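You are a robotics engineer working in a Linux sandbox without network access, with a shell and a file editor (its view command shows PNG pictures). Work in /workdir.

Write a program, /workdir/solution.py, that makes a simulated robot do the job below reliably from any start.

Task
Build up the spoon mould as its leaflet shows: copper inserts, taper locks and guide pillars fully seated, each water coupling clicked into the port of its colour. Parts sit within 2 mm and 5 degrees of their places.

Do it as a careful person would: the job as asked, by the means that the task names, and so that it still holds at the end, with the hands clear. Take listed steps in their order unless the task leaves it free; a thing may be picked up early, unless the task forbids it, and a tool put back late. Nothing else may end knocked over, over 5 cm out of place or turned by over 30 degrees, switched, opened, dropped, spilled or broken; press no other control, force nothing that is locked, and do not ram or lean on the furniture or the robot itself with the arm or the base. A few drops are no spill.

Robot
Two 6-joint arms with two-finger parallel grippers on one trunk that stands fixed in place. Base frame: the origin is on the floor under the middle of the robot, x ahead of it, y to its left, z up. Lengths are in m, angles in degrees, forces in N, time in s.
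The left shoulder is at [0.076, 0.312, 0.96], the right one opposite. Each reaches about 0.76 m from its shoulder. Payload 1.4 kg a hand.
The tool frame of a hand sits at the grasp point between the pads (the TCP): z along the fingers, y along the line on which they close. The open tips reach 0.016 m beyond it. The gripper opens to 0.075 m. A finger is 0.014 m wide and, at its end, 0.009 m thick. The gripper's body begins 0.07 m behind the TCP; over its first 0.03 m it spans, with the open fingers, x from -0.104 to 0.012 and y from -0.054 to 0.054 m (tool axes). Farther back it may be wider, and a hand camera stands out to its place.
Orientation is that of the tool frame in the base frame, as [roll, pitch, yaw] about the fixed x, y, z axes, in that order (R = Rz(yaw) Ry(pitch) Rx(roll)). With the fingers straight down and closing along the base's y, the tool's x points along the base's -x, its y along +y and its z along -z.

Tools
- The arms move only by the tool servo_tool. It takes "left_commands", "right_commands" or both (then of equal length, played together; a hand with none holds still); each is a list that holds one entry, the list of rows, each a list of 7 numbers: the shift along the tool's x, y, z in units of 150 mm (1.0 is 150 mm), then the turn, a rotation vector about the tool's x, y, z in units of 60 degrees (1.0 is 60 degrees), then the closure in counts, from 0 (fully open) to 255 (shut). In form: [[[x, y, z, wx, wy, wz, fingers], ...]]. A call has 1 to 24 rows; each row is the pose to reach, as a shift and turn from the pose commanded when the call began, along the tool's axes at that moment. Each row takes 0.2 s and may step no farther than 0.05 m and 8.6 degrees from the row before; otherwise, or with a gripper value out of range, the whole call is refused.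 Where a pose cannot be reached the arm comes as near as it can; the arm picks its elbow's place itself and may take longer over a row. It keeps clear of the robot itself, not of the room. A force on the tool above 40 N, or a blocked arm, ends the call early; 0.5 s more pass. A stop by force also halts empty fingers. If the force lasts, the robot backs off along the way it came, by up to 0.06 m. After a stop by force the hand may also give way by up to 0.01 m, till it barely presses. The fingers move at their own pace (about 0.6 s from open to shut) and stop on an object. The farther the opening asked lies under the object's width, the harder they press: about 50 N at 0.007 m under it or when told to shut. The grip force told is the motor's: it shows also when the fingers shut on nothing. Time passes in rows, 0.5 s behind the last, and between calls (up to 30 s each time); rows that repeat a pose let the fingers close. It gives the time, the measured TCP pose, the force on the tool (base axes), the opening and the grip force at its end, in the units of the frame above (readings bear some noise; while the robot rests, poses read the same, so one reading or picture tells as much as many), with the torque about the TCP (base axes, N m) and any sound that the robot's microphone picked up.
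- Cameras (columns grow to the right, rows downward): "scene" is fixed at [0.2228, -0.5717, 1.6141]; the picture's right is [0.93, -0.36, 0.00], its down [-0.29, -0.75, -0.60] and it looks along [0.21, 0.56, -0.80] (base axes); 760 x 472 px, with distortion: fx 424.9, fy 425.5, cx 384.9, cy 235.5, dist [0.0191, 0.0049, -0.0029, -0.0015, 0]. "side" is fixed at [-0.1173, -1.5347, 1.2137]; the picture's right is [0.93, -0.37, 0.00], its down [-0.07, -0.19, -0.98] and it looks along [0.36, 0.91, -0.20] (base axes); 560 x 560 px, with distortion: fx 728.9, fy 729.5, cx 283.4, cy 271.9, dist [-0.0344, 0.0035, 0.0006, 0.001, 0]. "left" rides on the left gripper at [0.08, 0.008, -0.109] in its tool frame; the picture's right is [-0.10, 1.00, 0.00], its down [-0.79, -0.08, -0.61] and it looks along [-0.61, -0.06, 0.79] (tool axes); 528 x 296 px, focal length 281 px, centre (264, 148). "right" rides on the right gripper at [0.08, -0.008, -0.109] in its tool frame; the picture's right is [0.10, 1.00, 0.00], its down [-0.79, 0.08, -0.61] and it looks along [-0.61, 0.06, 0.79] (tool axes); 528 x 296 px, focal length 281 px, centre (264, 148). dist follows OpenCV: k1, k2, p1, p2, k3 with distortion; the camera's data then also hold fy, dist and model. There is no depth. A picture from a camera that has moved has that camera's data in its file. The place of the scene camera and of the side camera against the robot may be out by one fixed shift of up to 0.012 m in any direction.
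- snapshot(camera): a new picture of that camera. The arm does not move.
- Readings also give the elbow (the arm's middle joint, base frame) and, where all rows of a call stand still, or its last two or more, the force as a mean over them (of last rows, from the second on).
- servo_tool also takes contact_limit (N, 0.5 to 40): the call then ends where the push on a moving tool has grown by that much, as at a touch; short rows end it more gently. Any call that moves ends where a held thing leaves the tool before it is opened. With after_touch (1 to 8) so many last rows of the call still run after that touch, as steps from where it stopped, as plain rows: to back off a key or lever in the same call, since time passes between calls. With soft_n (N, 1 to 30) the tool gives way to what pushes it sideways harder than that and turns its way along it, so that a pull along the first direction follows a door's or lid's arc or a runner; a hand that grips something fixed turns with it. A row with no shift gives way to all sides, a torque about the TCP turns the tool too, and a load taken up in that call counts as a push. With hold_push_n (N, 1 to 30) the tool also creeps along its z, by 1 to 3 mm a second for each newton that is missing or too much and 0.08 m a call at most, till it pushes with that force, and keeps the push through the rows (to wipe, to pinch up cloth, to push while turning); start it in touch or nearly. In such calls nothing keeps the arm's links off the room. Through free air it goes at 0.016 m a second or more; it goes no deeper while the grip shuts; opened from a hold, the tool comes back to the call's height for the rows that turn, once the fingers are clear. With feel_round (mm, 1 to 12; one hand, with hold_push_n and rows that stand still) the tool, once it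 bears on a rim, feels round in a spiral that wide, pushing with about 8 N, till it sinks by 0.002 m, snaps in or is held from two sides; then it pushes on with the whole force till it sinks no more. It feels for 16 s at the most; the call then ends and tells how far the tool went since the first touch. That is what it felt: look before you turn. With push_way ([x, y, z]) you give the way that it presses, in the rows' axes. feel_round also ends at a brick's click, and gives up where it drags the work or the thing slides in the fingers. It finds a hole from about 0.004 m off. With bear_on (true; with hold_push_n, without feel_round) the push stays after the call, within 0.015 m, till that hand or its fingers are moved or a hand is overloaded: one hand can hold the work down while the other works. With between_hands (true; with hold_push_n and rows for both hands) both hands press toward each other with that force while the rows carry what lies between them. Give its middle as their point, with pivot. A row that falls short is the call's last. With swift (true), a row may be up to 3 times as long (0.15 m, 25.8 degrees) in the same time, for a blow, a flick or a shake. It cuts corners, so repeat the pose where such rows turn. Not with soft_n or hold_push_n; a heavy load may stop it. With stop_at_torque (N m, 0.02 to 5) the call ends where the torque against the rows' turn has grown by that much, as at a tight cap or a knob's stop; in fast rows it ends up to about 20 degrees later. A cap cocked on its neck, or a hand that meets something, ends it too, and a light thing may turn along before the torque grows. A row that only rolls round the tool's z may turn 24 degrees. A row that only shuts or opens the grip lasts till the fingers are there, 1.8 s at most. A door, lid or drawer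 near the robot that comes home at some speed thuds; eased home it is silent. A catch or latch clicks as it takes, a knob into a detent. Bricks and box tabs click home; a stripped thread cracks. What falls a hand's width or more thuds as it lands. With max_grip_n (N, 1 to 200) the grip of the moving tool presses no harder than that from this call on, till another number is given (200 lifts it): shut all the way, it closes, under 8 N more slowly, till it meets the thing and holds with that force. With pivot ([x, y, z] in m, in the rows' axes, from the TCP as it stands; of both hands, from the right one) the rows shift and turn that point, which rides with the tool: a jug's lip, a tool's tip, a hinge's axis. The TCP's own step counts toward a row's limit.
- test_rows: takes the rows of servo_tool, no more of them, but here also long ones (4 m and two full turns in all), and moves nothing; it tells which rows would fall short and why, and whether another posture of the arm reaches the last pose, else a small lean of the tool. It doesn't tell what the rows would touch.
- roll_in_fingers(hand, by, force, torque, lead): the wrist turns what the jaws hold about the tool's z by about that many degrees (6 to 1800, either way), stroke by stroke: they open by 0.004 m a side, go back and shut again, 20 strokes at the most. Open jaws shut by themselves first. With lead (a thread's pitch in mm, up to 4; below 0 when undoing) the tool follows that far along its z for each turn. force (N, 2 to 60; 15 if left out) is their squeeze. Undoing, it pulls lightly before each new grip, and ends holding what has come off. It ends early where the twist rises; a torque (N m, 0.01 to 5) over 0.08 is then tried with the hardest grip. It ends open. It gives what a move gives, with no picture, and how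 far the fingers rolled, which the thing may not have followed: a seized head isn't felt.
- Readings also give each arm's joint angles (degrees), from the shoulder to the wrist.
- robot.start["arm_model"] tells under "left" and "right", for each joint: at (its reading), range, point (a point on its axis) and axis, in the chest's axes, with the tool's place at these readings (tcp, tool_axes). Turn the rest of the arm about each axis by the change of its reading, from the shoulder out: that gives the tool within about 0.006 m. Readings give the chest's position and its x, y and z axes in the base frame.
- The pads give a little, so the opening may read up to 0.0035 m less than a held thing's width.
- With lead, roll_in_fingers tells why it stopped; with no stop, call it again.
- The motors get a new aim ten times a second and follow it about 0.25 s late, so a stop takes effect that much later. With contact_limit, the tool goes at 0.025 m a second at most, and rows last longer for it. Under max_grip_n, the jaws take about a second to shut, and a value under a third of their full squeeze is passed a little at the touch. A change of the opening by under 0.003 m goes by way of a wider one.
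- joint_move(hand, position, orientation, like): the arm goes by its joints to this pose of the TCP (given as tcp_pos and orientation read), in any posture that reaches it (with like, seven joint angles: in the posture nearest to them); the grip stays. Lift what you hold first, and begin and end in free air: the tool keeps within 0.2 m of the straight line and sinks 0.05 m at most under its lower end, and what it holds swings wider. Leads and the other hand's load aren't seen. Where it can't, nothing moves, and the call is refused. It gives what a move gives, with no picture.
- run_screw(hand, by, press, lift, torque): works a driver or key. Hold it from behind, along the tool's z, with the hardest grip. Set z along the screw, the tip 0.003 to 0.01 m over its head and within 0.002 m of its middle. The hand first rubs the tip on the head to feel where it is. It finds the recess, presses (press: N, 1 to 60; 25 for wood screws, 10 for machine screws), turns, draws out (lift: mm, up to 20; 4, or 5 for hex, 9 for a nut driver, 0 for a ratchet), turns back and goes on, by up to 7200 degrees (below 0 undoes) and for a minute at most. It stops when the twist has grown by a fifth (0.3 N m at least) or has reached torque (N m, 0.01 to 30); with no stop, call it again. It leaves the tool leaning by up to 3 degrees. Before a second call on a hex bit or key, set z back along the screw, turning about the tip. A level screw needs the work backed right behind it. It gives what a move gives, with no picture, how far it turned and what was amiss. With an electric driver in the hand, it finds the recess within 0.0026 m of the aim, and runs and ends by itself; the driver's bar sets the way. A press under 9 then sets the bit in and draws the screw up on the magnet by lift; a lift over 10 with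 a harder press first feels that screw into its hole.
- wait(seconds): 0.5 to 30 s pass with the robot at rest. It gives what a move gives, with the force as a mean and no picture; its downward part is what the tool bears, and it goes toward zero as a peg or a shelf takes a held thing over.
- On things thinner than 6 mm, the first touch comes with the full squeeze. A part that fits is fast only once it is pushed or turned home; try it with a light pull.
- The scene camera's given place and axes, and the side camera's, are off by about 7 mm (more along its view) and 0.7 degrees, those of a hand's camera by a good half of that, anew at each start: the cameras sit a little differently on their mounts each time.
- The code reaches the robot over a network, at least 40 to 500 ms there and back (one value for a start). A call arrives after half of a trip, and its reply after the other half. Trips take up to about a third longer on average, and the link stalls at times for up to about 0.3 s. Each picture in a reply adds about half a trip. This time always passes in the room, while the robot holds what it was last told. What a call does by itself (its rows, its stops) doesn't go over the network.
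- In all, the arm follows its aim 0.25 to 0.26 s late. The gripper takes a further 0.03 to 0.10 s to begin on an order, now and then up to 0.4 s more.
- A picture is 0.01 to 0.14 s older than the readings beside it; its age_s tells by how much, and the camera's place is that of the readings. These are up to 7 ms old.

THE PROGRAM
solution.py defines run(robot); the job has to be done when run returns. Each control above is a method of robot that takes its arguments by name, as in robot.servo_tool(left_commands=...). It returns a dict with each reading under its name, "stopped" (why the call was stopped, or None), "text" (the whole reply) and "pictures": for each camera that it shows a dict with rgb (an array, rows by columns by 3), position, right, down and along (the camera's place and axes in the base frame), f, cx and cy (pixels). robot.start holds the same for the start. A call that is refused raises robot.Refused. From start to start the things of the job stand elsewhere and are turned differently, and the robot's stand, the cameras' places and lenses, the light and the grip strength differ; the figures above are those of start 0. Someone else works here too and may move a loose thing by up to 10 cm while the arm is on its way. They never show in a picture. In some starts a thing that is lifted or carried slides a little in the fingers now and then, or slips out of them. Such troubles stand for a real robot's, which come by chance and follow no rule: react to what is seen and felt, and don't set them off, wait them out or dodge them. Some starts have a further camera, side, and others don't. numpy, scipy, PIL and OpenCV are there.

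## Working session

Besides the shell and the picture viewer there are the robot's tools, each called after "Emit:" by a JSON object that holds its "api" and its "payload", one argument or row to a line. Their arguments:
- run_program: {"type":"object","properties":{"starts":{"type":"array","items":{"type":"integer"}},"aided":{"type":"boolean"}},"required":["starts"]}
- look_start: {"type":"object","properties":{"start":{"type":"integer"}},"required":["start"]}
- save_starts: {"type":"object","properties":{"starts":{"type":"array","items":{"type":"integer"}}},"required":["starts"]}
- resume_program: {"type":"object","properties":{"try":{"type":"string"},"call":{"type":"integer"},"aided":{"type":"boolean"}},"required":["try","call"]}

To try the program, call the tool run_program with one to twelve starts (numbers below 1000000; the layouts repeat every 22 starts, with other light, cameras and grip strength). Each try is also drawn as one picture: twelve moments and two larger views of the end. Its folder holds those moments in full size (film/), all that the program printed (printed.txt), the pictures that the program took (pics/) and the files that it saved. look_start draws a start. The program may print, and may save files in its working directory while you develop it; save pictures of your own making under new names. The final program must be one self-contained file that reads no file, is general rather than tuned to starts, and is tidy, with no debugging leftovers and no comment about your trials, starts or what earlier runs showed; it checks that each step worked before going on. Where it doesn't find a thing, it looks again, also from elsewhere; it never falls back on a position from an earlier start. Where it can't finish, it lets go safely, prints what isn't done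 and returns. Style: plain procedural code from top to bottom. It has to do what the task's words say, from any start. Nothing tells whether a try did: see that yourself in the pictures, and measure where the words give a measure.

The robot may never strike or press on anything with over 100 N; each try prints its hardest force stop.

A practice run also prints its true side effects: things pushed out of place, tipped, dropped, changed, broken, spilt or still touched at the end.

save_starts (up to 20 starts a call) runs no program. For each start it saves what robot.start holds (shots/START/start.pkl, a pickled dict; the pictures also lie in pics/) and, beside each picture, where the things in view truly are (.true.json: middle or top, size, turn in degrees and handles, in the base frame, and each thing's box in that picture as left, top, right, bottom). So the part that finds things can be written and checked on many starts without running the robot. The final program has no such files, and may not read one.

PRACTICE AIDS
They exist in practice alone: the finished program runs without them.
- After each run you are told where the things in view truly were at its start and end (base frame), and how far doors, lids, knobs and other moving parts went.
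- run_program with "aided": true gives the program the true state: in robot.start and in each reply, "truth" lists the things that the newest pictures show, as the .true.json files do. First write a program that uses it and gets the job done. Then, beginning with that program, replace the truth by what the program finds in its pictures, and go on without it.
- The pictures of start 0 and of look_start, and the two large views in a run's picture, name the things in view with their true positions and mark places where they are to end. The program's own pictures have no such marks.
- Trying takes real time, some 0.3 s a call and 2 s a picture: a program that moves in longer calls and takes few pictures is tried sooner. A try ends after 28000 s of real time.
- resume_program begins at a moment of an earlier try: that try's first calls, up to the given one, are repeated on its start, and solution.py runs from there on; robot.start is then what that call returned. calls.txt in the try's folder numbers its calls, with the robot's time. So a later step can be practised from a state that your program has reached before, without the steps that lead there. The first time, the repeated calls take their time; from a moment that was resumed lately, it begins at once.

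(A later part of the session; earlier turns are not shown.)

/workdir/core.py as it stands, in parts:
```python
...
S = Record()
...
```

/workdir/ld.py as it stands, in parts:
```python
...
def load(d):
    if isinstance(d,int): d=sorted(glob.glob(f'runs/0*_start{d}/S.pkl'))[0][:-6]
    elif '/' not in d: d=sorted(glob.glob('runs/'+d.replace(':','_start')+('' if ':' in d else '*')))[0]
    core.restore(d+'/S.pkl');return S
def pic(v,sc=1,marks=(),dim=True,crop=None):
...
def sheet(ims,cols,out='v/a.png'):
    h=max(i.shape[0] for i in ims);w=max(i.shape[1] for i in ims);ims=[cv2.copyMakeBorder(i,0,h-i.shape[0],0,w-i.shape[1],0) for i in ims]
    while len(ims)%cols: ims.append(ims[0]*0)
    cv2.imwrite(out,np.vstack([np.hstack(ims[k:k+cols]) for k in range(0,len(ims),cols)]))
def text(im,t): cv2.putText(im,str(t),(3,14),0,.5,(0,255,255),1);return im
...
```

```bash
cd /workdir; cat src/9_work.py src/9_zdev.py; cat ld.py t25.py lst.py
```

```text
# ---------------------------------------------------------------- taking and seating a part

def see_held(arm, views):
    """Measure how the part sits in the fingers. False if it cannot be made out."""
    part, hand = arm.held, tool_pose(arm)
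    axes, pose = hand @ frame(p=GRIP_POINT), hand @ part.in_hand
    for turns, shifts in ((span(6, 3), span(0.006, 0.002)), (span(36, 4), span(0.018, 0.002))):
        moves = move_grid(axes, 0, turns, 0, shifts, 0, shifts)
        found = search(views, part.shape.outline, pose, moves, axes, [1, 5, 1, 0.004, 0.001, 0.004], 3)
        note('   held', round(found.share, 2), found.count, untwist(inverse(axes) @ found.pose @ inverse(pose) @ axes) * np.repeat([57.3, 1000], 3)); mark(views, part, found.pose) #DEV
        if found.share > 0.6:
            part.pose, part.in_hand = found.pose, inverse(hand) @ found.pose
            return True
    return False


def see_loose(part, views):
    """Correct a resting part's pose by new views of it. False if it is not there."""
    axes, things = frame(p=apply(part.pose, heart(part.kind))), scenery(part)
    turns = span(8, 4) if part.kind == 'insert' or part.fallen else 0
    moves = move_grid(axes, 0, 0, turns, span(0.012, 0.002), span(0.012, 0.002), 0)
    tip = 3 if part.fallen else 0.1
    found = search(views, open_outline(part.shape, part.pose, things), part.pose, moves, axes, [tip, tip, 3, 0.003, 0.003, 0.001], 3)
    colour = colour_share(views, part.kind, found.pose[None], things)[0]
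    note('   loose', round(found.share, 2), found.count, round(colour, 2), (found.pose - part.pose)[:3, 3] / MM, [v.placed for v in views]); mark(views, part, found.pose) #DEV
    there = found.share > 0.55 and found.count > 15 and (colour > 0.2 or COLOURS[part.kind][0] == STEEL)
    part.pose = found.pose if there else part.pose
    return there


def see_in_place(part, place, views):
    """How far a part stands above its seat, or None if it is not seen in its place."""
    depth = SEAT_DEPTH[part.kind]
    seat = shifted(mouth_pose(place), -UP * depth)
    whole = open_outline(part.shape, seat, scenery(part))
    moves = move_grid(seat, 0, 0, 0, 0, 0, np.arange(-0.001, depth + 0.003, 0.001))
    tip = 2 if part.kind == 'insert' else 1
    found = search(views, lambda eye: whole(eye)[whole(eye)[:, 2] > depth / MM + 1], seat, moves, seat, [tip, tip, 0.5, 0.0006, 0.0006, 0.003], 3)
    rise = (apply(found.pose, part.shape.points) - apply(seat, part.shape.points))[:, 2].mean()
    note('   in place', round(found.share, 2), found.count, 'rise', round(rise / MM, 1), 'lean', round(lean(found.pose), 1), (found.pose - seat)[:2, 3] / MM, [v.placed for v in views]); mark(views, part, found.pose) #DEV
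    if found.share < 0.6 or found.count < 15 or length((found.pose - seat)[:2, 3]) > 0.003:
        return None
    part.pose, part.fallen = found.pose, False
    return rise


def standoff(arm, hand, part):
    """A pose of the open hand above and behind its grip, clear of the part and with the part in view."""
    rise = max(0.035, apply(part.pose, part.shape.points)[:, 2].max() - apply(hand, fingers_at(0))[:, 2].min() + 0.012)
    points, things = hand_points(0.075 * (1 - arm.closure / 255)), scenery(part)
    least = min(0.008, 0.8 * clearance(apply(hand, points), things, floor=-1))
    for share in (1.0, 0.5, 0.0):
        way = UP * rise - hand[:3, 2] * [1, 1, 0] * 0.045 * share
        if min(clearance(apply(shifted(hand, way * step), points), things, floor=-1) for step in (0.25, 0.5, 0.75, 1)) > least:
            break
    return shifted(hand, way)


def close_in(arm, hand, tolerance):
    """Bring the open fingers round a part; back off and come again until they are where they should be."""
    before, bias = tool_pose(arm), np.zeros(6)
    for attempt in range(4):
        path = straight(arm, tool_pose(arm), hand)
        follow(arm, [q + bias for q in path], learning=0)
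        miss = apply(tool_pose(arm), GRIP_POINT) - apply(hand, GRIP_POINT)
        miss = np.abs([miss @ np.cross(hand[:3, 1], UP), miss @ hand[:3, 1], miss[2]])
        note('   at grip', miss / MM) #DEV
        if (miss < np.array(tolerance) * (1 + 0.25 * attempt)).all():
            return
        bias += 0.8 * (path[-1] - arm.q)
        follow(arm, [q + bias for q in straight(arm, hand, shifted(hand, (before - hand)[:3, 3] * 0.7))], learning=0)
    raise RuntimeError('the fingers did not get to the part')


def take(move):
    """Grip a part. False if it is not where it was."""
    arm, part = move.arm, move.part
    arm.closure = closure_for(opening_for(move.width))
    travel(arm, standoff(arm, part.pose @ move.hold, part))
    planned = part.pose
    if not see_loose(part, [placed_view(arm)]):
        part.pose = None
        return False
    if length((part.pose - planned)[:3, 3]) > 0.008:
        return False
    close_in(arm, part.pose @ move.hold, (0.004, 0.003, 0.0013) if part.kind == 'insert' else (0.0025, 0.003, 0.002))
    pads = frame(p=GRIP_POINT)
    error = untwist(inverse(pads) @ inverse(tool_pose(arm)) @ part.pose @ move.hold @ pads)
    set_grip(arm, 0)
    note('   shut', arm.width) #DEV
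    if not 0.6 * move.width < arm.width < move.width + 0.007:
        raise RuntimeError('the fingers did not close on the part')
    part.in_hand = pads @ twist(error * [0, 1, 0, 1, 0, 1]) @ inverse(pads) @ inverse(move.hold)
    arm.held, part.width = part, arm.width
    return True


def rise(arm, height):
    follow(arm, straight(arm, tool_pose(arm), shifted(tool_pose(arm), UP * height), 0.02))


def hover(arm, hand, point, height):
    """Bring a point of the hand this far above where it is to go, last by the shoulder alone."""
    q = reach(arm, hand)
    lift = np.array([0, 1, 0, 0, 0, 0]) / point_rates(arm, q, point)[2, 1]
    high = tool_pose(arm, q + lift * (height + 0.03))
    travel(arm, high)
    q = reach(arm, high)
    follow(arm, [q - lift * drop for drop in (0.012, 0.022, 0.03)])


def lower(arm, point, target):
    """Aim a point of the hand with the wrist, and let the shoulder lower it onto the target."""
    drop, start = settle(arm, point, target)[1] - arm.q[1], arm.q.copy()
    follow(arm, [start + [0, x, 0, 0, 0, 0] for x in (0.3 * drop, 0.6 * drop, drop, drop + 0.4, drop + 0.8)], learning=0)


def push(arm, hand, point, forces):
    """Go straight to a pose and push a point of the hand down with one force after another, stirring a little.

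    Yields how far the point is still above where it should be.
    """
    path = straight(arm, tool_pose(arm), hand, 0.005)
    follow(arm, path, learning=0)
    base = arm.aim
    for force in forces:
        aim = base + give(arm, path[-1], force, point) - give(arm, path[-1])
        stir = [aim + [0, 0, 0, a, b, 0] for a, b in ((0, 2), (2, 0), (0, -2), (-2, 0), (0, 0), (0, 0))]
        drive(arm, [(arm.aim + aim) / 2] + stir)
        short = apply(tool_pose(arm), point) - apply(hand, point)
        note(f'   push {force}', short / MM, S.log[-1][4]) #DEV
        yield short[2] + 0.0004 * force


def relax(arm):
    drive(arm, [(arm.aim + arm.q) / 2, arm.q])


def let_go(arm):
    """Open the fingers, draw back and return a view of the part."""
    part = arm.held
    relax(arm)
    arm.held, part.in_hand = None, None
    set_grip(arm, min(0.075, part.width + 0.011))
    follow(arm, straight(arm, tool_pose(arm), standoff(arm, tool_pose(arm), part)))
    return placed_view(arm)


def helper_view(arm, target):
    """A view of the held part from the side, by the other hand's camera."""
    helper, hand = other_arm(arm), tool_pose(arm)
    helper.closure = 0
    M = viewpoint(helper, target, 0.32, 30, heading=bearing(hand[:3, 2] - hand[:3, 0]) + arm.side * 75)
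    if M is None:
        return []
    travel(helper, M)
    view = placed_view(helper)
    park(helper)
    return [view] if view.placed else []


def bring(move, helped):
    """Carry the part over its goal and see how it sits in the fingers. False if that calls for a new plan."""
    arm, part, planned = move.arm, move.part, move.part.in_hand
    hover(arm, move.goal @ inverse(planned), planned[:3, 3], 0.02 if part.kind == 'insert' else 0.015)
    views = [placed_view(arm)]
    note('   hover', (part.pose - move.goal)[:3, 3] / MM, views[0].placed, untwist(inverse(tool_pose(arm)) @ inverse(arm.fix) @ tool_pose(arm)) * np.repeat([57.3, 1000], 3)) #DEV
    views += helper_view(arm, move.goal[:3, 3] + UP * 0.02) if helped else []
    if not see_held(arm, views):
        raise RuntimeError('the part is not seen in the fingers')
    change = untwist(inverse(planned) @ part.in_hand)
    return length(change[:2]) < math.radians(3.5) and length(change[3:]) < 0.006


def set_down(move):
    arm, part = move.arm, move.part
    for short in push(arm, shifted(move.goal, -UP * 0.001) @ inverse(part.in_hand), part.in_hand[:3, 3], (2, 4, 6)):
        if short < 0.002:
            break
    part.pose, part.fallen = move.goal, lean(move.goal) > 20
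    if not see_loose(part, [let_go(arm)]):
        part.pose = None


def free_depth(move):
    """How deep the hand can take the part into its place before it meets something."""
    part, things = move.part, scenery(move.part)
    for depth in np.arange(SEAT_DEPTH[part.kind], move.depth, -0.001):
        hand = shifted(move.goal, -UP * depth) @ inverse(part.in_hand)
        if clearance(apply(hand, fingers_at(part.width + 0.011)), things) > 0.001 and clearance(apply(hand, BODY_POINTS * MM), things) > 0.005:
            return depth
    return move.depth


def seat(move):
    """Put the held part into its place and let go. False if it missed the opening and is still in the fingers."""
    arm, part, place = move.arm, move.part, move.place
    foot, depth = part.in_hand[:3, 3], free_depth(move)
    aside = [(0, 0), (0, 0), (2, 0), (-2, 0), (0, 2), (0, -2)][place.misses % 6]
    S.settles = [] #DEV
    lower(arm, foot, (place.mouth + [*aside, 0]) * MM)
    note('   settle', S.settles, 'down', apply(tool_pose(arm), foot) / MM - place.mouth, 'lean', round(lean(tool_pose(arm) @ part.in_hand), 1), 'depth', round(depth / MM)) #DEV
    first = min(depth, 0.008)
    S.heard = ''
    entered = any(short < max(first - 0.0035, 0.0015) for short in push(arm, shifted(move.goal, -UP * first) @ inverse(part.in_hand), foot, (2, 5, 9)))
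    if not entered:
        place.misses += 1
        rise(arm, 0.03)
        return False
    if depth > first + 0.001:
        coupling = part.kind in ('red', 'blue')
        forces = (8, 13, 19, 26) if coupling else (2, 6) if part.kind in ('insert', 'lock') else (8, 14, 20)
        for short in push(arm, shifted(move.goal, -UP * depth) @ inverse(part.in_hand), foot, forces):
            if 'snap' in S.heard if coupling else short < 0.0015:
                break
    part.pose = shifted(move.goal, -UP * depth)
    check_seat(arm, part, place, let_go(arm))
    return True


def check_seat(arm, part, place, view):
    """See whether a part is home, and press it home if it is not."""
    for force in (10, 18, 28, 0):
        height = see_in_place(part, place, [view])
        if height is None:
            height = see_in_place(part, place, look_at(place.mouth * MM + UP * 0.01, 0.2, 35, (-25, 25)))
        if height is None:
            part.pose = None
            return
        if height < 0.0014 and (part.kind not in ('red', 'blue') or 'snap' in S.heard or force < 20):
            part.seated, place.part = True, part
            return
        if force:
            view = press(part, force) or view


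def press(part, force):
    """Press on a part's top with the shut fingertips. Returns a view of it afterwards, or None if it is out of reach."""
    top, field = apply(part.pose, UP * part.shape.height), distance_field(bodies(part), S.field)
    tip = np.array([0.005, 0.0, 0.016])
    tilts, headings = (x.ravel() for x in np.meshgrid(range(0, 66, 5), range(0, 360, 15)))
    hands = np.array([frame(hand_axes(heading, tilt), top) @ frame(p=-tip) for tilt, heading in zip(tilts, headings)])
    costs = np.array([strain(arm, shifted(hands, -UP * 0.004), 0, field) + np.abs(tilts - 15) / 20 for arm in S.arms])
    if costs.min() == math.inf:
        return None
    arm, hand = S.arms[costs.min(1).argmin()], hands[costs.min(0).argmin()]
    arm.closure = 255
    hover(arm, hand, tip, 0.015)
    placed_view(arm)
    lower(arm, tip, top)
    list(push(arm, shifted(hand, -UP * 0.004), tip, (force / 2, force)))
    relax(arm)
    rise(arm, 0.02)
    arm.closure = closure_for(0.05)
    follow(arm, straight(arm, tool_pose(arm), standoff(arm, hand, part)))
    return placed_view(arm)


def recover():
    """After a stop or a slip: bring the aims back to the arms, open empty hands and lift them clear."""
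    for arm in S.arms:
        if arm.aim is None:
            read(S.robot.wait(seconds=1))
            joint_move(arm, np.clip(arm.reading, JOINT_LOW, JOINT_HIGH))
        if arm.held is not None and not holding(arm):
            S.last_spot = tool_pose(arm)[:3, 3]
            arm.held.pose, arm.held.in_hand, arm.held = None, None, None
        if arm.held is None and tool_pose(arm)[2, 3] < 0.1:
            set_grip(arm, min(0.075, arm.width + 0.012))
        if tool_pose(arm)[2, 3] < 0.1:
            rise(arm, 0.04)


def work_on(place):
    """One step towards filling a place. False if there is nothing left to try."""
    if lost_parts() and not any(arm.held for arm in S.arms):
        search_table([], S.last_spot)
    move = choose_move(place)
    if move is None:
        return False
    arm, part = move.arm, move.part
    note('MOVE', part.kind, part.pose[:2, 3] / MM, '->', move.goal[:2, 3] / MM, arm.name, round(move.cost, 1), move.note) #DEV
    S.last_spot = part.pose[:3, 3]
    if arm.held is None and not take(move):
        return True
    S.last_spot = move.goal[:3, 3]
    if bring(move, move.place is not None and place.misses > 0):
        seat(move) if move.place else set_down(move)
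    return True


def fill(place):
    for _ in range(14):
        try:
            recover() if S.trouble else None
            S.trouble = False
            if not work_on(place) or place.part is not None:
                return
        except (RuntimeError, S.robot.Refused) as trouble:
            print('Trying again:', trouble)
            S.trouble = True


def begin(robot):
    S.robot, S.places, S.arms = robot, new_places(), [new_arm('left', 1), new_arm('right', -1)]
    S.parts = [Record(kind=place.kind, shape=SHAPES[place.kind], pose=None, in_hand=None, width=0.0, fallen=False, seated=False, failures=0)
               for place in S.places]
    S.heard, S.trouble, S.last_spot, S.caution = '', False, None, 0.045
    S.leaflet = frame(rot_y(LEAFLET_LEAN), (0.125, -0.04, TABLE))
    S.log, S.views, S.settles, S.clock = [], [], [], 0 #DEV
    read(robot.start)


def get_ready():
    mould = locate_mould()
    if mould is None:
        return False
    S.base = inverse(frame(rot_z(bearing(mould[:3, 0])), [*mould[:2, 3], PLATE_HEIGHT]))
    for arm in S.arms:
        calibrate(arm)
        joint_move(arm, rest_joints(arm))
    views = survey()
    S.leaflet = find_leaflet(views)
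    S.field = distance_field(fixtures())
    note('leaflet', S.log[-1][1:], 'mould', mould[:3, 3], [len(a.sights) for a in S.arms]) #DEV
    search_table(views)
    S.caution = 0.03
    return True


def run(robot):
    begin(robot)
    if not get_ready():
        print('Not done: the mould was not found.')
        return
    for place in S.places:
        fill(place)
    for arm in S.arms:
        park(arm)
    empty = [place.kind for place in S.places if place.part is None]
    print('Not done: ' + ', '.join(empty) if empty else 'The mould is built up.')


import pickle,glob,json,sys,time,os,traceback
np.set_printoptions(precision=1,suppress=True,linewidth=190,legacy='1.25')
T0=time.time()
def note(*a): print(*a) if a[0].startswith(' ') else print(*a,f'[t={S.clock:.0f} real={time.time()-T0:.0f} cpu={time.process_time():.0f}]')
def mark(views,part,pose):
    for v in views: v.marks=edge_pixels(v,part.shape.outline,pose)[1]
def dump(name='S.pkl'):
    vs=[Record(**{k:x for k,x in vars(v).items() if k not in('image','ridges','labels')}) for v in S.views]
    for p in S.parts: p.shape=None
    pickle.dump({**{k:x for k,x in vars(S).items() if k not in('robot','field')},'views':vs},open(name,'wb'))
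    for p in S.parts: p.shape=SHAPES[p.kind]
def revive(v):
    v.image=cv2.GaussianBlur(np.sqrt(v.rgb.astype(np.float32)*255),(0,0),.6);v.ridges=edge_field(v.image,.8,1.3)
    if getattr(getattr(v,'arm',None),'table',None) is not None: label(v)
def restore(f,live=True):
    for k,x in pickle.load(open(f,'rb')).items(): setattr(S,k,x)
    for p in S.parts: p.shape=SHAPES[p.kind]
    for v in S.views if live else []: revive(v)
KIND={'cavity insert':'insert','guide pillar':'pillar','thick guide pillar':'thick','taper lock':'lock','blue water coupling':'blue','red water coupling':'red'}
def true_mould():
    M=inverse(S.base)
    if abs(bearing(M[:3,0]))>20: return frame(rot_z(-45),[.443,-.159,.78])
    return frame(None,[round((M[0,3]-.025)/.05)*.05+.025,round(M[1,3]/.05)*.05,.78])
def true_parts(n):
    th={};B=inverse(true_mould())
    for f in glob.glob(f'/workdir/shots/{n%22}/pics/*.true.json'):
        for t in json.load(open(f))['things']:
            if t['name'] in KIND: th[tuple(t['centre'])]=t
    return [Record(kind=KIND[t['name']],shape=SHAPES[KIND[t['name']]],seated=False,in_hand=None,failures=0,fallen=bool(t['tilt']),tilt=t['tilt'],pose=B@frame(rot_z(t['yaw']),np.array(t['centre'])-[0,0,t['size'][2]/2])) for k,t in sorted(th.items())]
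def said(reply):
    S.clock=reply['time_s']
    extra=[l for l in reply['text'].split('\n') if l and not l.startswith(('time_s','left_','right_','chest')) and 'joints allow' not in l and not l.startswith('stops so far')]
    if extra: print('   SAID',reply['time_s'],' | '.join(extra)[:300])
_run=run;_fill=fill
def fill(place):
    if not S.places.index(place) if False else place is S.places[0]: dump('S0.pkl')
    _fill(place)
def run(robot):
    import contextlib
    with open('log.txt','w',buffering=1) as f,contextlib.redirect_stdout(f):
        try:
            if os.path.exists('/workdir/exp.py'): S.robot=robot;exec(open('/workdir/exp.py').read(),globals())
            else: _run(robot)
        except Exception: traceback.print_exc(file=f)
        finally: note('END');dump()
    L=open('log.txt').read().split('\n');print('\n'.join([l[:150] for l in L if l.startswith('Trying')][:4]+[l[:200] for l in L[-3:]]))
from core import *
import core
import pickle,glob,json,sys,time
np.set_printoptions(precision=2,suppress=True,linewidth=190)
def load(d):
    if isinstance(d,int): d=sorted(glob.glob(f'runs/0*_start{d}/S.pkl'))[0][:-6]
    elif '/' not in d: d=sorted(glob.glob('runs/'+d.replace(':','_start')+('' if ':' in d else '*')))[0]
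    core.restore(d+'/S.pkl');return S
def pic(v,sc=1,marks=(),dim=True,crop=None):
    im=v.rgb.copy()
    if dim: im[v.free==0]=im[v.free==0]*[.6,.4,.6]
    if crop is not None:
        c,w,h=crop;o=np.round(np.array(c)-np.array([w,h])/2/sc)
        im=cv2.warpAffine(im,np.array([[sc,0,-o[0]*sc+sc/2-.5],[0,sc,-o[1]*sc+sc/2-.5]]),(w,h),flags=cv2.INTER_CUBIC)
    else: im=cv2.resize(im,None,fx=sc,fy=sc,interpolation=cv2.INTER_CUBIC);o=0
    for U,col in marks:
        for u in U:
            if np.abs(u).max()<3000: cv2.circle(im,tuple(np.round(((u-o+.5)*sc-.5)*16).astype(int).tolist()),12,col,-1,cv2.LINE_AA,4)
    return np.ascontiguousarray((im[::-1,::-1] if getattr(v,'arm',None) else im)[:,:,::-1])
def sheet(ims,cols,out='v/a.png'):
    h=max(i.shape[0] for i in ims);w=max(i.shape[1] for i in ims);ims=[cv2.copyMakeBorder(i,0,h-i.shape[0],0,w-i.shape[1],0) for i in ims]
    while len(ims)%cols: ims.append(ims[0]*0)
    cv2.imwrite(out,np.vstack([np.hstack(ims[k:k+cols]) for k in range(0,len(ims),cols)]))
def text(im,t): cv2.putText(im,str(t),(3,14),0,.5,(0,255,255),1);return im
HAVE=[0,1,2,3,5,7,10,11,14,15,18]
def old(n):
    s=pickle.load(open(sorted(glob.glob(f'runs/0*_start{n}/S.pkl'))[0],'rb'))
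    S.base=s['first_base'];S.places=new_places();S.log=[];S.arms=s['arms'];S.views=s['views'][1:];S.parts=[]
    for v in S.views: v.image=cv2.GaussianBlur(np.sqrt(v.rgb.astype(np.float32)*255),(0,0),.6);v.ridges=edge_field(v.image,.8,1.3)
    return true_parts(n)
from ld import *
load(sys.argv[1]);idx=eval(sys.argv[2]) if len(sys.argv)>2 else None
L=[l for l in S.log if l[0]=='sight']
if idx is None:
    for i,v in enumerate(S.views): print(i,v.arm.name[0],v.placed,(v.pose@inverse(v.arm.mount))[:3,3]*1000,round(v.width*1000),end=' | ' if i%3<2 else '\n')
    print([ (round(l[3],2),l[4]) for l in L])
else:
    sheet([text(pic(S.views[i],1.5,[(getattr(S.views[i],'marks',[]),(255,0,0)),(getattr(S.views[i],'edges',[]),(255,255,0))],dim=False),i) for i in idx],2)
import json,glob,sys
for i in map(int,sys.argv[1:]):
    th={}
    for f in glob.glob(f'shots/{i}/pics/*.true.json'):
        for t in json.load(open(f))['things']:
            if 'hose' in t['name']: continue
            th[(t['name'],tuple(t['centre']))]=t
    print(i,' | '.join(f"{''.join(w[0] for w in t['name'].split())} {t['centre'][0]:.3f},{t['centre'][1]:.3f}"+(f" y{t['yaw']:.0f}" if 'ins' in t['name'] else '')+(f" TILT{t['tilt']} y{t['yaw']} z{t['centre'][2]}" if t['tilt'] else '') for k,t in sorted(th.items())))
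```

```bash
cd /workdir; grep -v "stock" runs/017_start2/log.txt | cut -c1-150 | grep -v "push" | head -150
```

```text
leaflet (array([-1. ,  0.2,  0. ]), 198) mould [0.5 0.  0.8] [8, 7] [t=77 real=97 cpu=27]
MOVE insert [103.3 188.7] -> [31. 47.] left 1.0 (0, (180, 45, 24.3), 0.3, 0.7) [t=112 real=152 cpu=49]
   loose 0.79 114 0.67 [0.2 0.1 0.6] [True]
   at grip [2.5 1.8 2.7]
   at grip [1.4 2.  1.2]
   shut 0.0373
   hover [ 9.5 -3.9 26.5] True [-0.1 -0.2  0.4 -2.1  0.4 -0.9]
   held 0.81 47 [ 0.   4.1  0.6  2.2 -0.3  2.2]
MOVE insert [40.1 45.7] -> [31. 47.] left 0.7 (0, 'held', 0.0, 0.7) [t=132 real=171 cpu=50]
   hover [ 2.4 -1.3 14.1] True [-0.2 -0.3  0.5 -2.8  1.5 -1.8]
   held 0.79 48 [-0.5 -1.2 -0.3 -0.   0.2 -1. ]
   settle [3.8, 0.8, 0.9, 0.5] down [-1.9  0.4 -2.8] lean 1.1 depth 13
   in place 0.85 62 rise 0.1 lean 1.8 [ 0.3 -0.1] [True]
MOVE insert [-156.   222.7] -> [ 31. -47.] left 1.8 (0, (0, 50, 24.3), 0.0, 1.8) [t=157 real=196 cpu=50]
   loose 0.98 83 0.67 [-0.3  0.2 -0.2] [True]
   at grip [1.  0.2 1.5]
   at grip [0.9 2.5 0.3]
   shut 0.0373
   hover [ 7.9 -2.7 25.5] True [-0.2 -0.2  0.4 -2.5  0.4 -1.4]
   held 0.87 47 [ 0.3  0.2  0.1 -1.2 -0.1  1.8]
   settle [1.7, 3.0, 3.6, 2.4, 1.5, 0.6, 1.4] down [-2.   1.1 -0.8] lean 1.3 depth 13
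   in place 0.61 59 rise 0.8 lean 1.6 [-0.4 -0.2] [True]
MOVE insert [-173.3  -49. ] -> [-31.  47.] left 0.0 (0, (180, 20, 24.3), 0.0, 0.0) [t=203 real=240 cpu=52]
   loose 0.92 118 0.67 [-0.8  0.3 -0.2] [True]
   at grip [1.7 0.9 2.2]
   at grip [1.7 1.6 0.7]
   shut 0.0375
   hover [ 6.4 -3.  21.2] True [-0.2 -0.2  0.2 -1.3 -0.1 -0.7]
   held 0.82 93 [ 0.5 -0.4  0.4  0.   0.1  1.8]
   settle [1.0, 0.3] down [-0.8  0.3 -1.1] lean 1.1 depth 13
   in place 0.87 96 rise -0.4 lean 0.7 [ 0.6 -0.4] [True]
MOVE insert [-107.9 -160.6] -> [-31. -47.] right 1.1 (0, (180, 20, 24.3), 1.1, 0.0) [t=241 real=282 cpu=54]
   loose 0.83 118 0.56 [ 1.3 -0.3 -0.6] [True]
   at grip [2.6 0.8 1.2]
   shut 0.0373
   hover [ 6.6  1.9 23.1] True [ 0.2 -0.1 -0.2 -2.5  0.  -0.2]
   held 0.68 91 [-0.1 -1.9  0.7 -2.2  0.4  3.7]
   settle [0.6] down [-1.3 -0.4 -1.9] lean 1.7 depth 13
   in place 0.88 96 rise 0.2 lean 0.6 [ 0.  -0.2] [True]
MOVE lock [-135.6  135.8] -> [72.  0.] left 1.3 (0, (40, 18.5), 0.0, 1.3) [t=279 real=326 cpu=57]
   loose 0.82 83 0.67 [ 0.1 -0.6 -0.4] [True]
   at grip [1.2 1.8 1. ]
   shut 0.0257
   hover [ 4.8 -1.7 17.2] True [-0.  -0.7  0.  -1.6 -1.4 -1.1]
   held 0.85 55 [-0.5 -0.3  0.3 -0.6 -0.1  1.2]
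   settle [2.7, 4.5, 1.0, 2.1, 0.8, 2.8, 0.8] down [ 0.2 -0.1 -1.2] lean 0.8 depth 9
   in place 1.0 46 rise 0.3 lean 0.2 [0.7 0.2] [True]
MOVE lock [-186.7   51. ] -> [-72.   0.] left 0.6 (0, (20, 18.5), 0.0, 0.6) [t=324 real=374 cpu=61]
   loose 0.99 81 0.67 [-1.1 -0.4 -0.6] [True]
   at grip [4.  0.2 1. ]
   at grip [1.7 1.5 1.4]
   shut 0.0257
   hover [ 4.9 -4.8 15.6] True [ 0.1 -0.4 -0.1 -2.3 -0.7 -0.4]
   held 0.93 56 [-0.1  1.3  0.  -1.   0.   0.1]
   settle [0.8, 1.3, 2.6, 0.4] down [-0.6  0.6 -3.3] lean 1.9 depth 12
   in place 0.78 49 rise 0.7 lean 0.6 [0.4 0. ] [True]
MOVE red [-83.5 227.3] -> [ 24.  147.8] left 1.9 (0, (15, 23.5), 0.0, 1.9) [t=362 real=413 cpu=63]
   loose 0.63 89 0.67 [ 0.2  0.6 -0.7] [True]
   at grip [0.  1.3 1.6]
   shut 0.0184
   hover [ 6.4 -1.6 15.9] True [ 0.2 -0.1  0.3 -1.2 -0.5 -0.2]
   held 0.92 65 [-0.2 -0.8  0.  -1.2  0.   2.2]
   settle [2.8, 0.9, 1.5, 2.8, 1.8, 1.7, 0.1] down [-0.7  0.2 -2. ] lean 0.3 depth 14
   SAID 401.8 heard: snap
   in place 0.71 58 rise 1.3 lean 0.7 [0.1 0.4] [True]
MOVE blue [-45.1 282. ] -> [-24.  147.8] left 1.7 (0, (0, 23.5), 0.0, 1.7) [t=407 real=461 cpu=66]
   loose 0.7 57 0.33 [ 0.9  1.1 -0.8] [False]
   at grip [2.9 0.5 0.4]
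   at grip [0.6 0.3 0.9]
   shut 0.0183
   hover [ 7.9 -4.2 15.6] True [-0.2  0.2  0.1 -0.3  0.3 -0.7]
   held 0.89 37 [ 0.7  1.2 -0.  -1.2 -0.4  0.9]
   settle [2.2, 1.2, 2.6, 0.2] down [-1.2  0.4 -3.3] lean 1.5 depth 14
   SAID 451.4 heard: snap
   in place 0.9 42 rise -1.6 lean 0.8 [-0.3 -0.2] [True]
MOVE pillar [ -18.2 -178. ] -> [ 66. 102.] left 0.8 (0, (50, 45), 0.0, 0.8) [t=456 real=515 cpu=70]
   loose 0.89 88 0.67 [ 2.  -3.9  1.4] [False]
   at grip [0.6 1.9 4.2]
   at grip [1.7 0.2 0.6]
   shut 0.015
   hover [ 7.1 -1.3 21.1] True [ 0.3 -0.3  0.4 -1.4 -0.3  1. ]
   held 0.79 76 [-0.4  0.8  0.4  0.9 -0.3 -1. ]
   settle [5.0, 1.1, 1.0, 0.9, 0.1] down [ 0.  -0.1 -4. ] lean 0.0 depth 26
   in place 0.85 65 rise 1.0 lean 1.0 [0.4 0.6] [True]
MOVE pillar [-133.  -273.5] -> [  66. -102.] right 0.3 (0, (30, 45), 0.0, 0.2) [t=507 real=570 cpu=74]
   loose 0.67 108 0.44 [-0.4 -0.4  0.2] [True]
   at grip [0.1 0.  0.1]
   shut 0.0149
   hover [ 4.   2.8 19.1] False [ 0.   0.   0.  -0.3  0.  -0.5]
   held 0.71 70 [ 0.2  1.9 -0.1 -0.9  0.3  1.3]
   settle [1.6, 1.6, 1.8, 1.0, 1.3, 2.7, 0.2] down [-0.3 -0.2  0.1] lean 1.9 depth 26
   in place 0.86 62 rise 0.0 lean 0.2 [0.2 0.2] [True]
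MOVE pillar [105.3  -7. ] -> [-66. 102.] left 2.5 (0, (45, 54), 1.6, 0.6) [t=559 real=624 cpu=76]
   loose 0.9 30 0.57 [ 9.8 -0.8  0.9] [False]
MOVE pillar [115.1  -7.8] -> [-66. 102.] left 1.6 (0, (45, 54), 0.6, 0.6) [t=570 real=634 cpu=77]
   loose 0.82 58 0.57 [-7.4 -1.   0.7] [False]
   at grip [0.1 2.1 1.7]
   shut 0.0145
   hover [10.8 -2.9 14.1] True [ 0.5 -0.1 -0.1  0.2 -1.2 -0.1]
   held 0.92 80 [ 0.4 -4.2 -0.4 -1.  -0.1  0.7]
MOVE pillar [-55.5  94. ] -> [-66. 102.] left 0.5 (0, 'held', 0.0, 0.5) [t=585 real=650 cpu=79]
   hover [ 5.4 -4.7 15.3] True [ 0.1 -0.5  0.1 -1.2  0.7  1.2]
   held 0.88 79 [-0.6  1.7  0.6 -0.9 -0.   0.8]
   settle [3.3, 0.2] down [-0.4  0.  -1.9] lean 2.0 depth 26
   in place 0.72 61 rise 0.6 lean 0.7 [-0.5  0.3] [True]
MOVE thick [ -29.1 -320.3] -> [ -66. -102.] right 0.0 (0, (20, 45), 0.0, 0.0) [t=618 real=689 cpu=81]
   loose 0.79 111 0.44 [ 0.4 -1.   0.9] [True]
   at grip [2.5 2.9 2.2]
   at grip [1.  1.2 0.8]
   shut 0.0192
   hover [10.1  5.2 18.5] True [-0.5 -0.5 -0.3 -0.2  0.8  0. ]
   held 0.73 66 [ 0.2 -1.2 -0.1  0.6 -0.2 -1.6]
   settle [1.6, 1.0, 0.9, 3.6, 1.0, 1.8, 0.8] down [-0.2  0.7 -0. ] lean 1.0 depth 26
   in place 0.82 69 rise 2.5 lean 0.8 [-0.5 -0.1] [True]
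   in place 0.67 64 rise 2.0 lean 0.7 [-0.3 -0.4] [True]
   in place 0.71 64 rise 1.8 lean 0.8 [-0.3 -0.1] [True]
   in place 0.7 64 rise 1.9 lean 0.5 [-0.1 -0.4] [True]
MOVE thick [ -66.1 -102.4] -> [ -66. -102.] right 0.0 (0, (20, 45), 0.0, 0.0) [t=738 real=806 cpu=86]
   loose 0.83 82 0.67 [0.4 0.6 0.4] [True]
   at grip [1.  0.4 1.4]
   shut 0.019
   hover [ 2.3  2.8 10.7] True [-0.3 -0.7 -0.2 -0.7  0.9 -0. ]
   held 0.78 67 [ 0.2  2.6 -0.1 -1.9  0.2  0.6]
   settle [3.7, 0.5] down [-1.1 -0.6 -2. ] lean 2.6 depth 26
   in place 0.85 66 rise 1.4 lean 0.5 [-0.2 -0.1] [True]
The mould is built up.
END [t=778 real=852 cpu=87]
```

```bash
cd /workdir; python t25.py 017:2 | tail -25; python t25.py 017:2 "[43,44,46,47,52,54]"
```

```text
0 l True [-118.53  116.46  202.91] 75 | 1 l True [-167.06  218.82  199.82] 75 | 2 l True [-123.4   253.24  179.19] 75
3 l True [  3.87 229.62 147.24] 75 | 4 l True [-198.55   15.8   185.33] 75 | 5 l True [ -8.22  73.62 148.79] 75
6 l True [-110.64   70.88   75.08] 75 | 7 l True [-45.88 178.83  84.88] 75 | 8 r True [-114.88 -103.33  206.01] 75
9 r True [-182.74 -261.76  200.59] 75 | 10 r True [ -18.48 -252.33  138.86] 75 | 11 r True [-192.89  -50.52  185.1 ] 75
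12 r True [ -15.54 -135.4   145.37] 75 | 13 r True [-106.12  -63.72   70.51] 75 | 14 r True [ -61.21 -218.56   75.18] 75
15 l True [-119.11  250.88   72.64] 75 | 16 l True [-102.22  221.29   54.12] 75 | 17 l True [ 61.12 193.82  29.59] 52
18 l True [38.6  52.18 58.59] 37 | 19 l True [31.57 54.99 47.79] 37 | 20 l True [32.46 88.39 51.85] 48
21 l True [-172.98  258.64   25.95] 52 | 22 l True [ 37.28 -40.51  57.03] 37 | 23 l True [30.88 -2.27 51.22] 48
24 l True [-192.07  -42.11   29.75] 52 | 25 l True [-25.69  46.04  56.67] 38 | 26 l True [-31.05  59.88  59.46] 48
27 r True [-118.63 -151.87   25.49] 52 | 28 r True [-25.73 -52.47  58.  ] 37 | 29 r True [-33.26 -64.18  52.04] 48
30 l True [-128.47  169.02   20.08] 41 | 31 l True [69.47  1.86 42.9 ] 26 | 32 l True [38.18 14.15 52.7 ] 37
33 l True [-200.49   46.17   24.8 ] 41 | 34 l True [-73.04  -1.97  45.79] 26 | 35 l True [-89.97   6.09  52.65] 37
36 l True [-94.88 221.8   32.94] 34 | 37 l True [ 28.33 148.24  42.73] 18 | 38 l True [ 16.46 157.18  53.47] 29
39 l False [-41.13 284.98  32.01] 34 | 40 l True [-18.92 142.59  44.55] 18 | 41 l True [-24.27 146.8   54.09] 29
42 l False [ -54.17 -159.41   66.18] 29 | 43 l True [ 68.55 111.45  75.16] 15 | 44 l True [ 55.96 140.9   79.77] 26
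45 r True [-160.14 -281.     63.14] 29 | 46 r False [ 64.82 -99.7   74.63] 15 | 47 r True [  36.26 -105.57   69.09] 26
48 l False [64.39 -1.55 65.43] 30 | 49 l False [82.17  9.27 67.66] 30 | 50 l True [-55.35 105.6   76.3 ] 14
51 l True [-66.22  91.02  77.97] 15 | 52 l True [-83.98  69.55  74.82] 26 | 53 r True [ -39.89 -332.94   64.37] 34
54 r True [-60.73 -95.78  74.4 ] 19 | 55 r True [-75.45 -92.67  76.11] 30 | 56 r True [-63.3  -99.84  87.15] 0
57 r True [-76.79 -99.72 104.31] 50 | 58 r True [ -65.88 -100.79   85.75] 0 | 59 r True [ -78.53 -103.93  102.74] 50
60 r True [ -65.57 -100.43   83.73] 0 | 61 r True [ -77.34 -101.72  102.92] 50 | 62 r True [-74.58 -87.6   82.76] 34
63 r True [-67.56 -97.33  65.95] 19 | 64 r True [-77.85 -81.8   81.01] 30 | [(0.99, 385), (0.99, 340), (0.99, 252), (1.0, 173), (0.97, 335), (1.0, 258), (0.95, 382), (0.97, 330), (0.95, 370), (0.92, 276), (0.96, 130), (0.95, 343), (0.9, 350), (0.9, 391), (0.81, 301), (0.9, 228), (0.99, 135), (0.96, 90), (0.93, 116), (0.93, 114), (0.93, 171), (0.58, 168), (0.9, 78), (0.9, 116), (0.88, 225), (0.93, 162), (0.93, 154), (0.81, 105), (0.91, 223), (0.93, 232), (0.84, 216), (0.92, 109), (0.95, 145), (0.83, 221), (0.98, 256), (0.98, 282), (0.95, 94), (0.91, 245), (0.96, 263), (1.0, 29), (0.92, 213), (0.93, 235), (0.77, 64), (0.8, 173), (0.78, 191), (0.78, 224), (0.76, 62), (0.94, 84), (0.74, 60), (0.94, 47), (0.9, 200), (0.84, 113), (0.87, 123), (0.75, 225), (0.95, 111), (0.84, 110), (0.85, 235), (0.88, 246), (0.85, 237), (0.92, 247), (0.85, 236), (0.86, 246), (0.88, 110), (0.89, 110), (0.95, 118)]
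```

View /workdir/v/a.png

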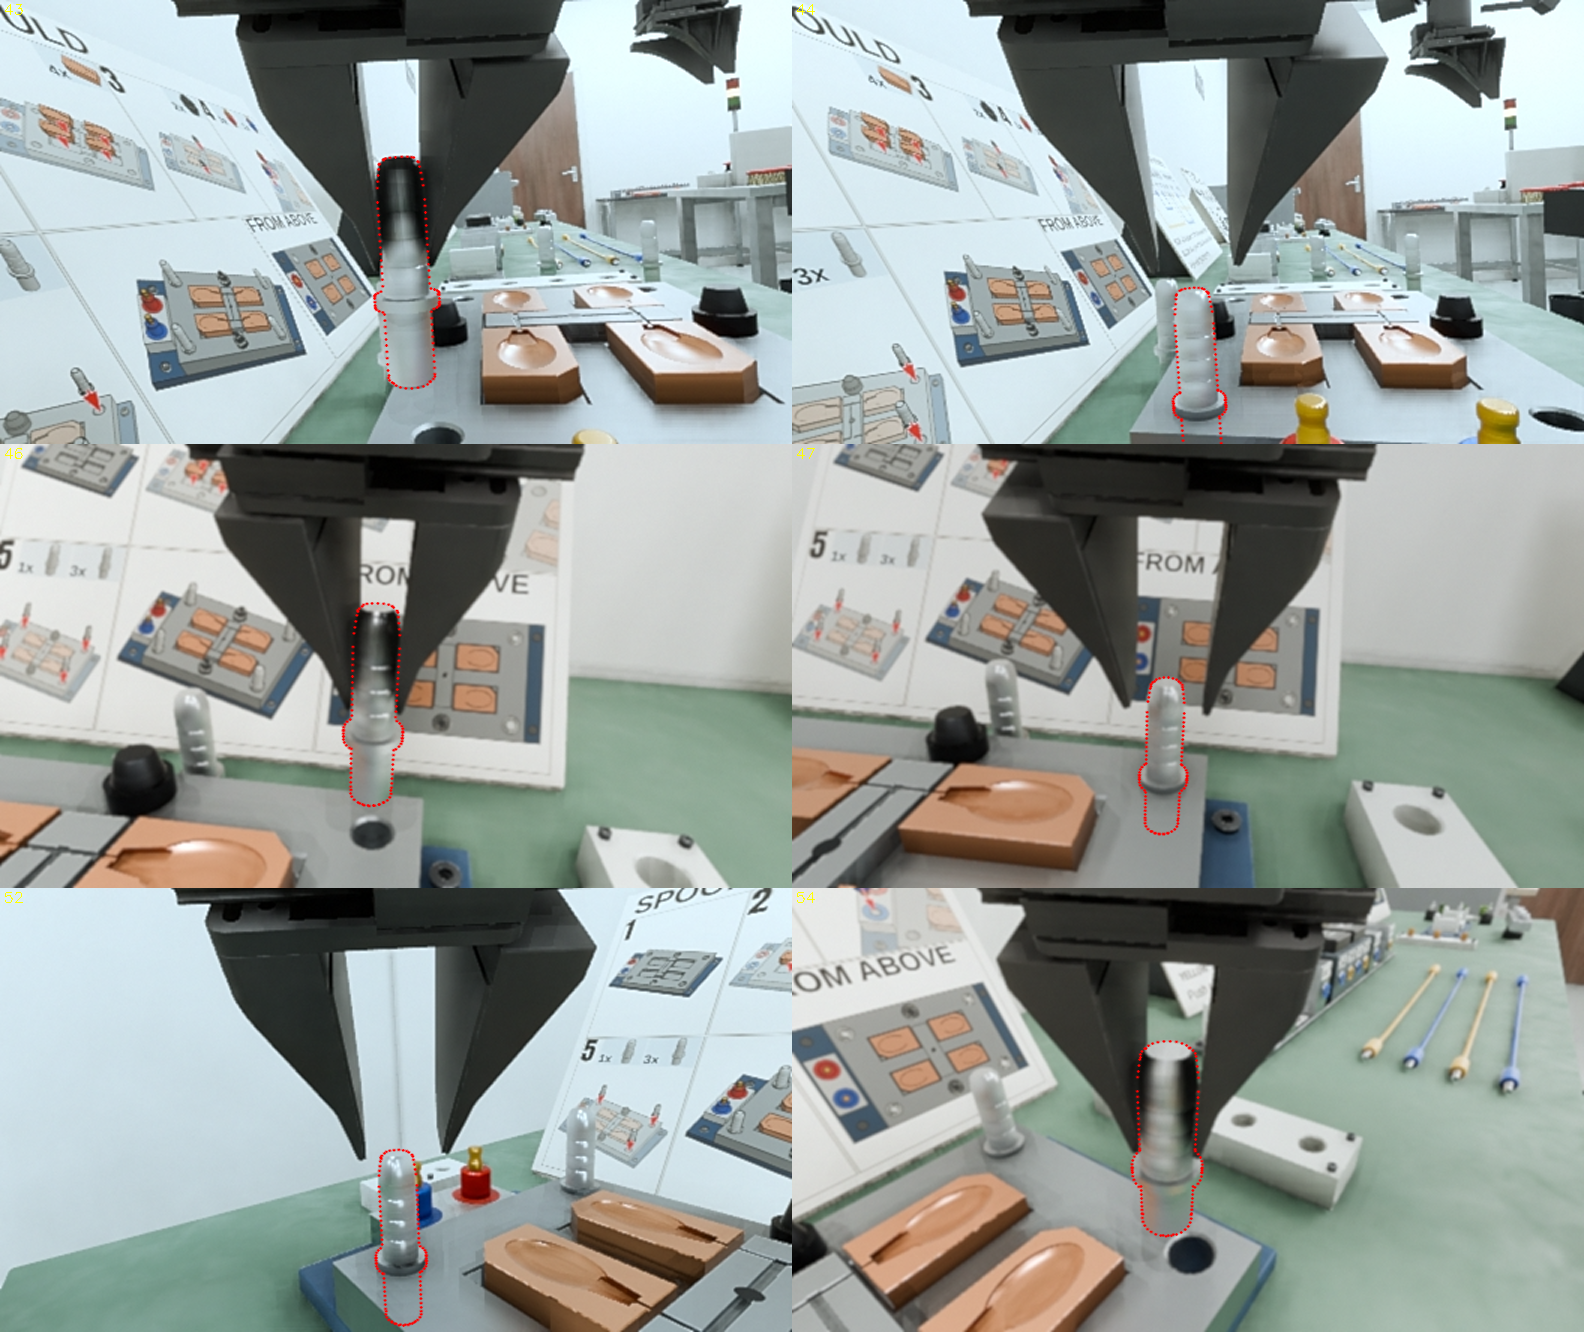

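```bash
cd /workdir; cat > t26.py <<'E'
from ld import *
load(sys.argv[1]);idx=eval(sys.argv[2]);ims=[]
for i in idx:
    v=S.views[i];m=v.marks[np.abs(v.marks).max(1)<600]
    ims.append(text(pic(v,float(sys.argv[3]) if len(sys.argv)>3 else 3.5,[(v.marks,(255,0,0))],dim=False,crop=(m.mean(0),380,560)),i))
sheet(ims,4)
E
python t26.py 017:2 "[55,57,64,52]" 4.5
```

```text
(no output)
```

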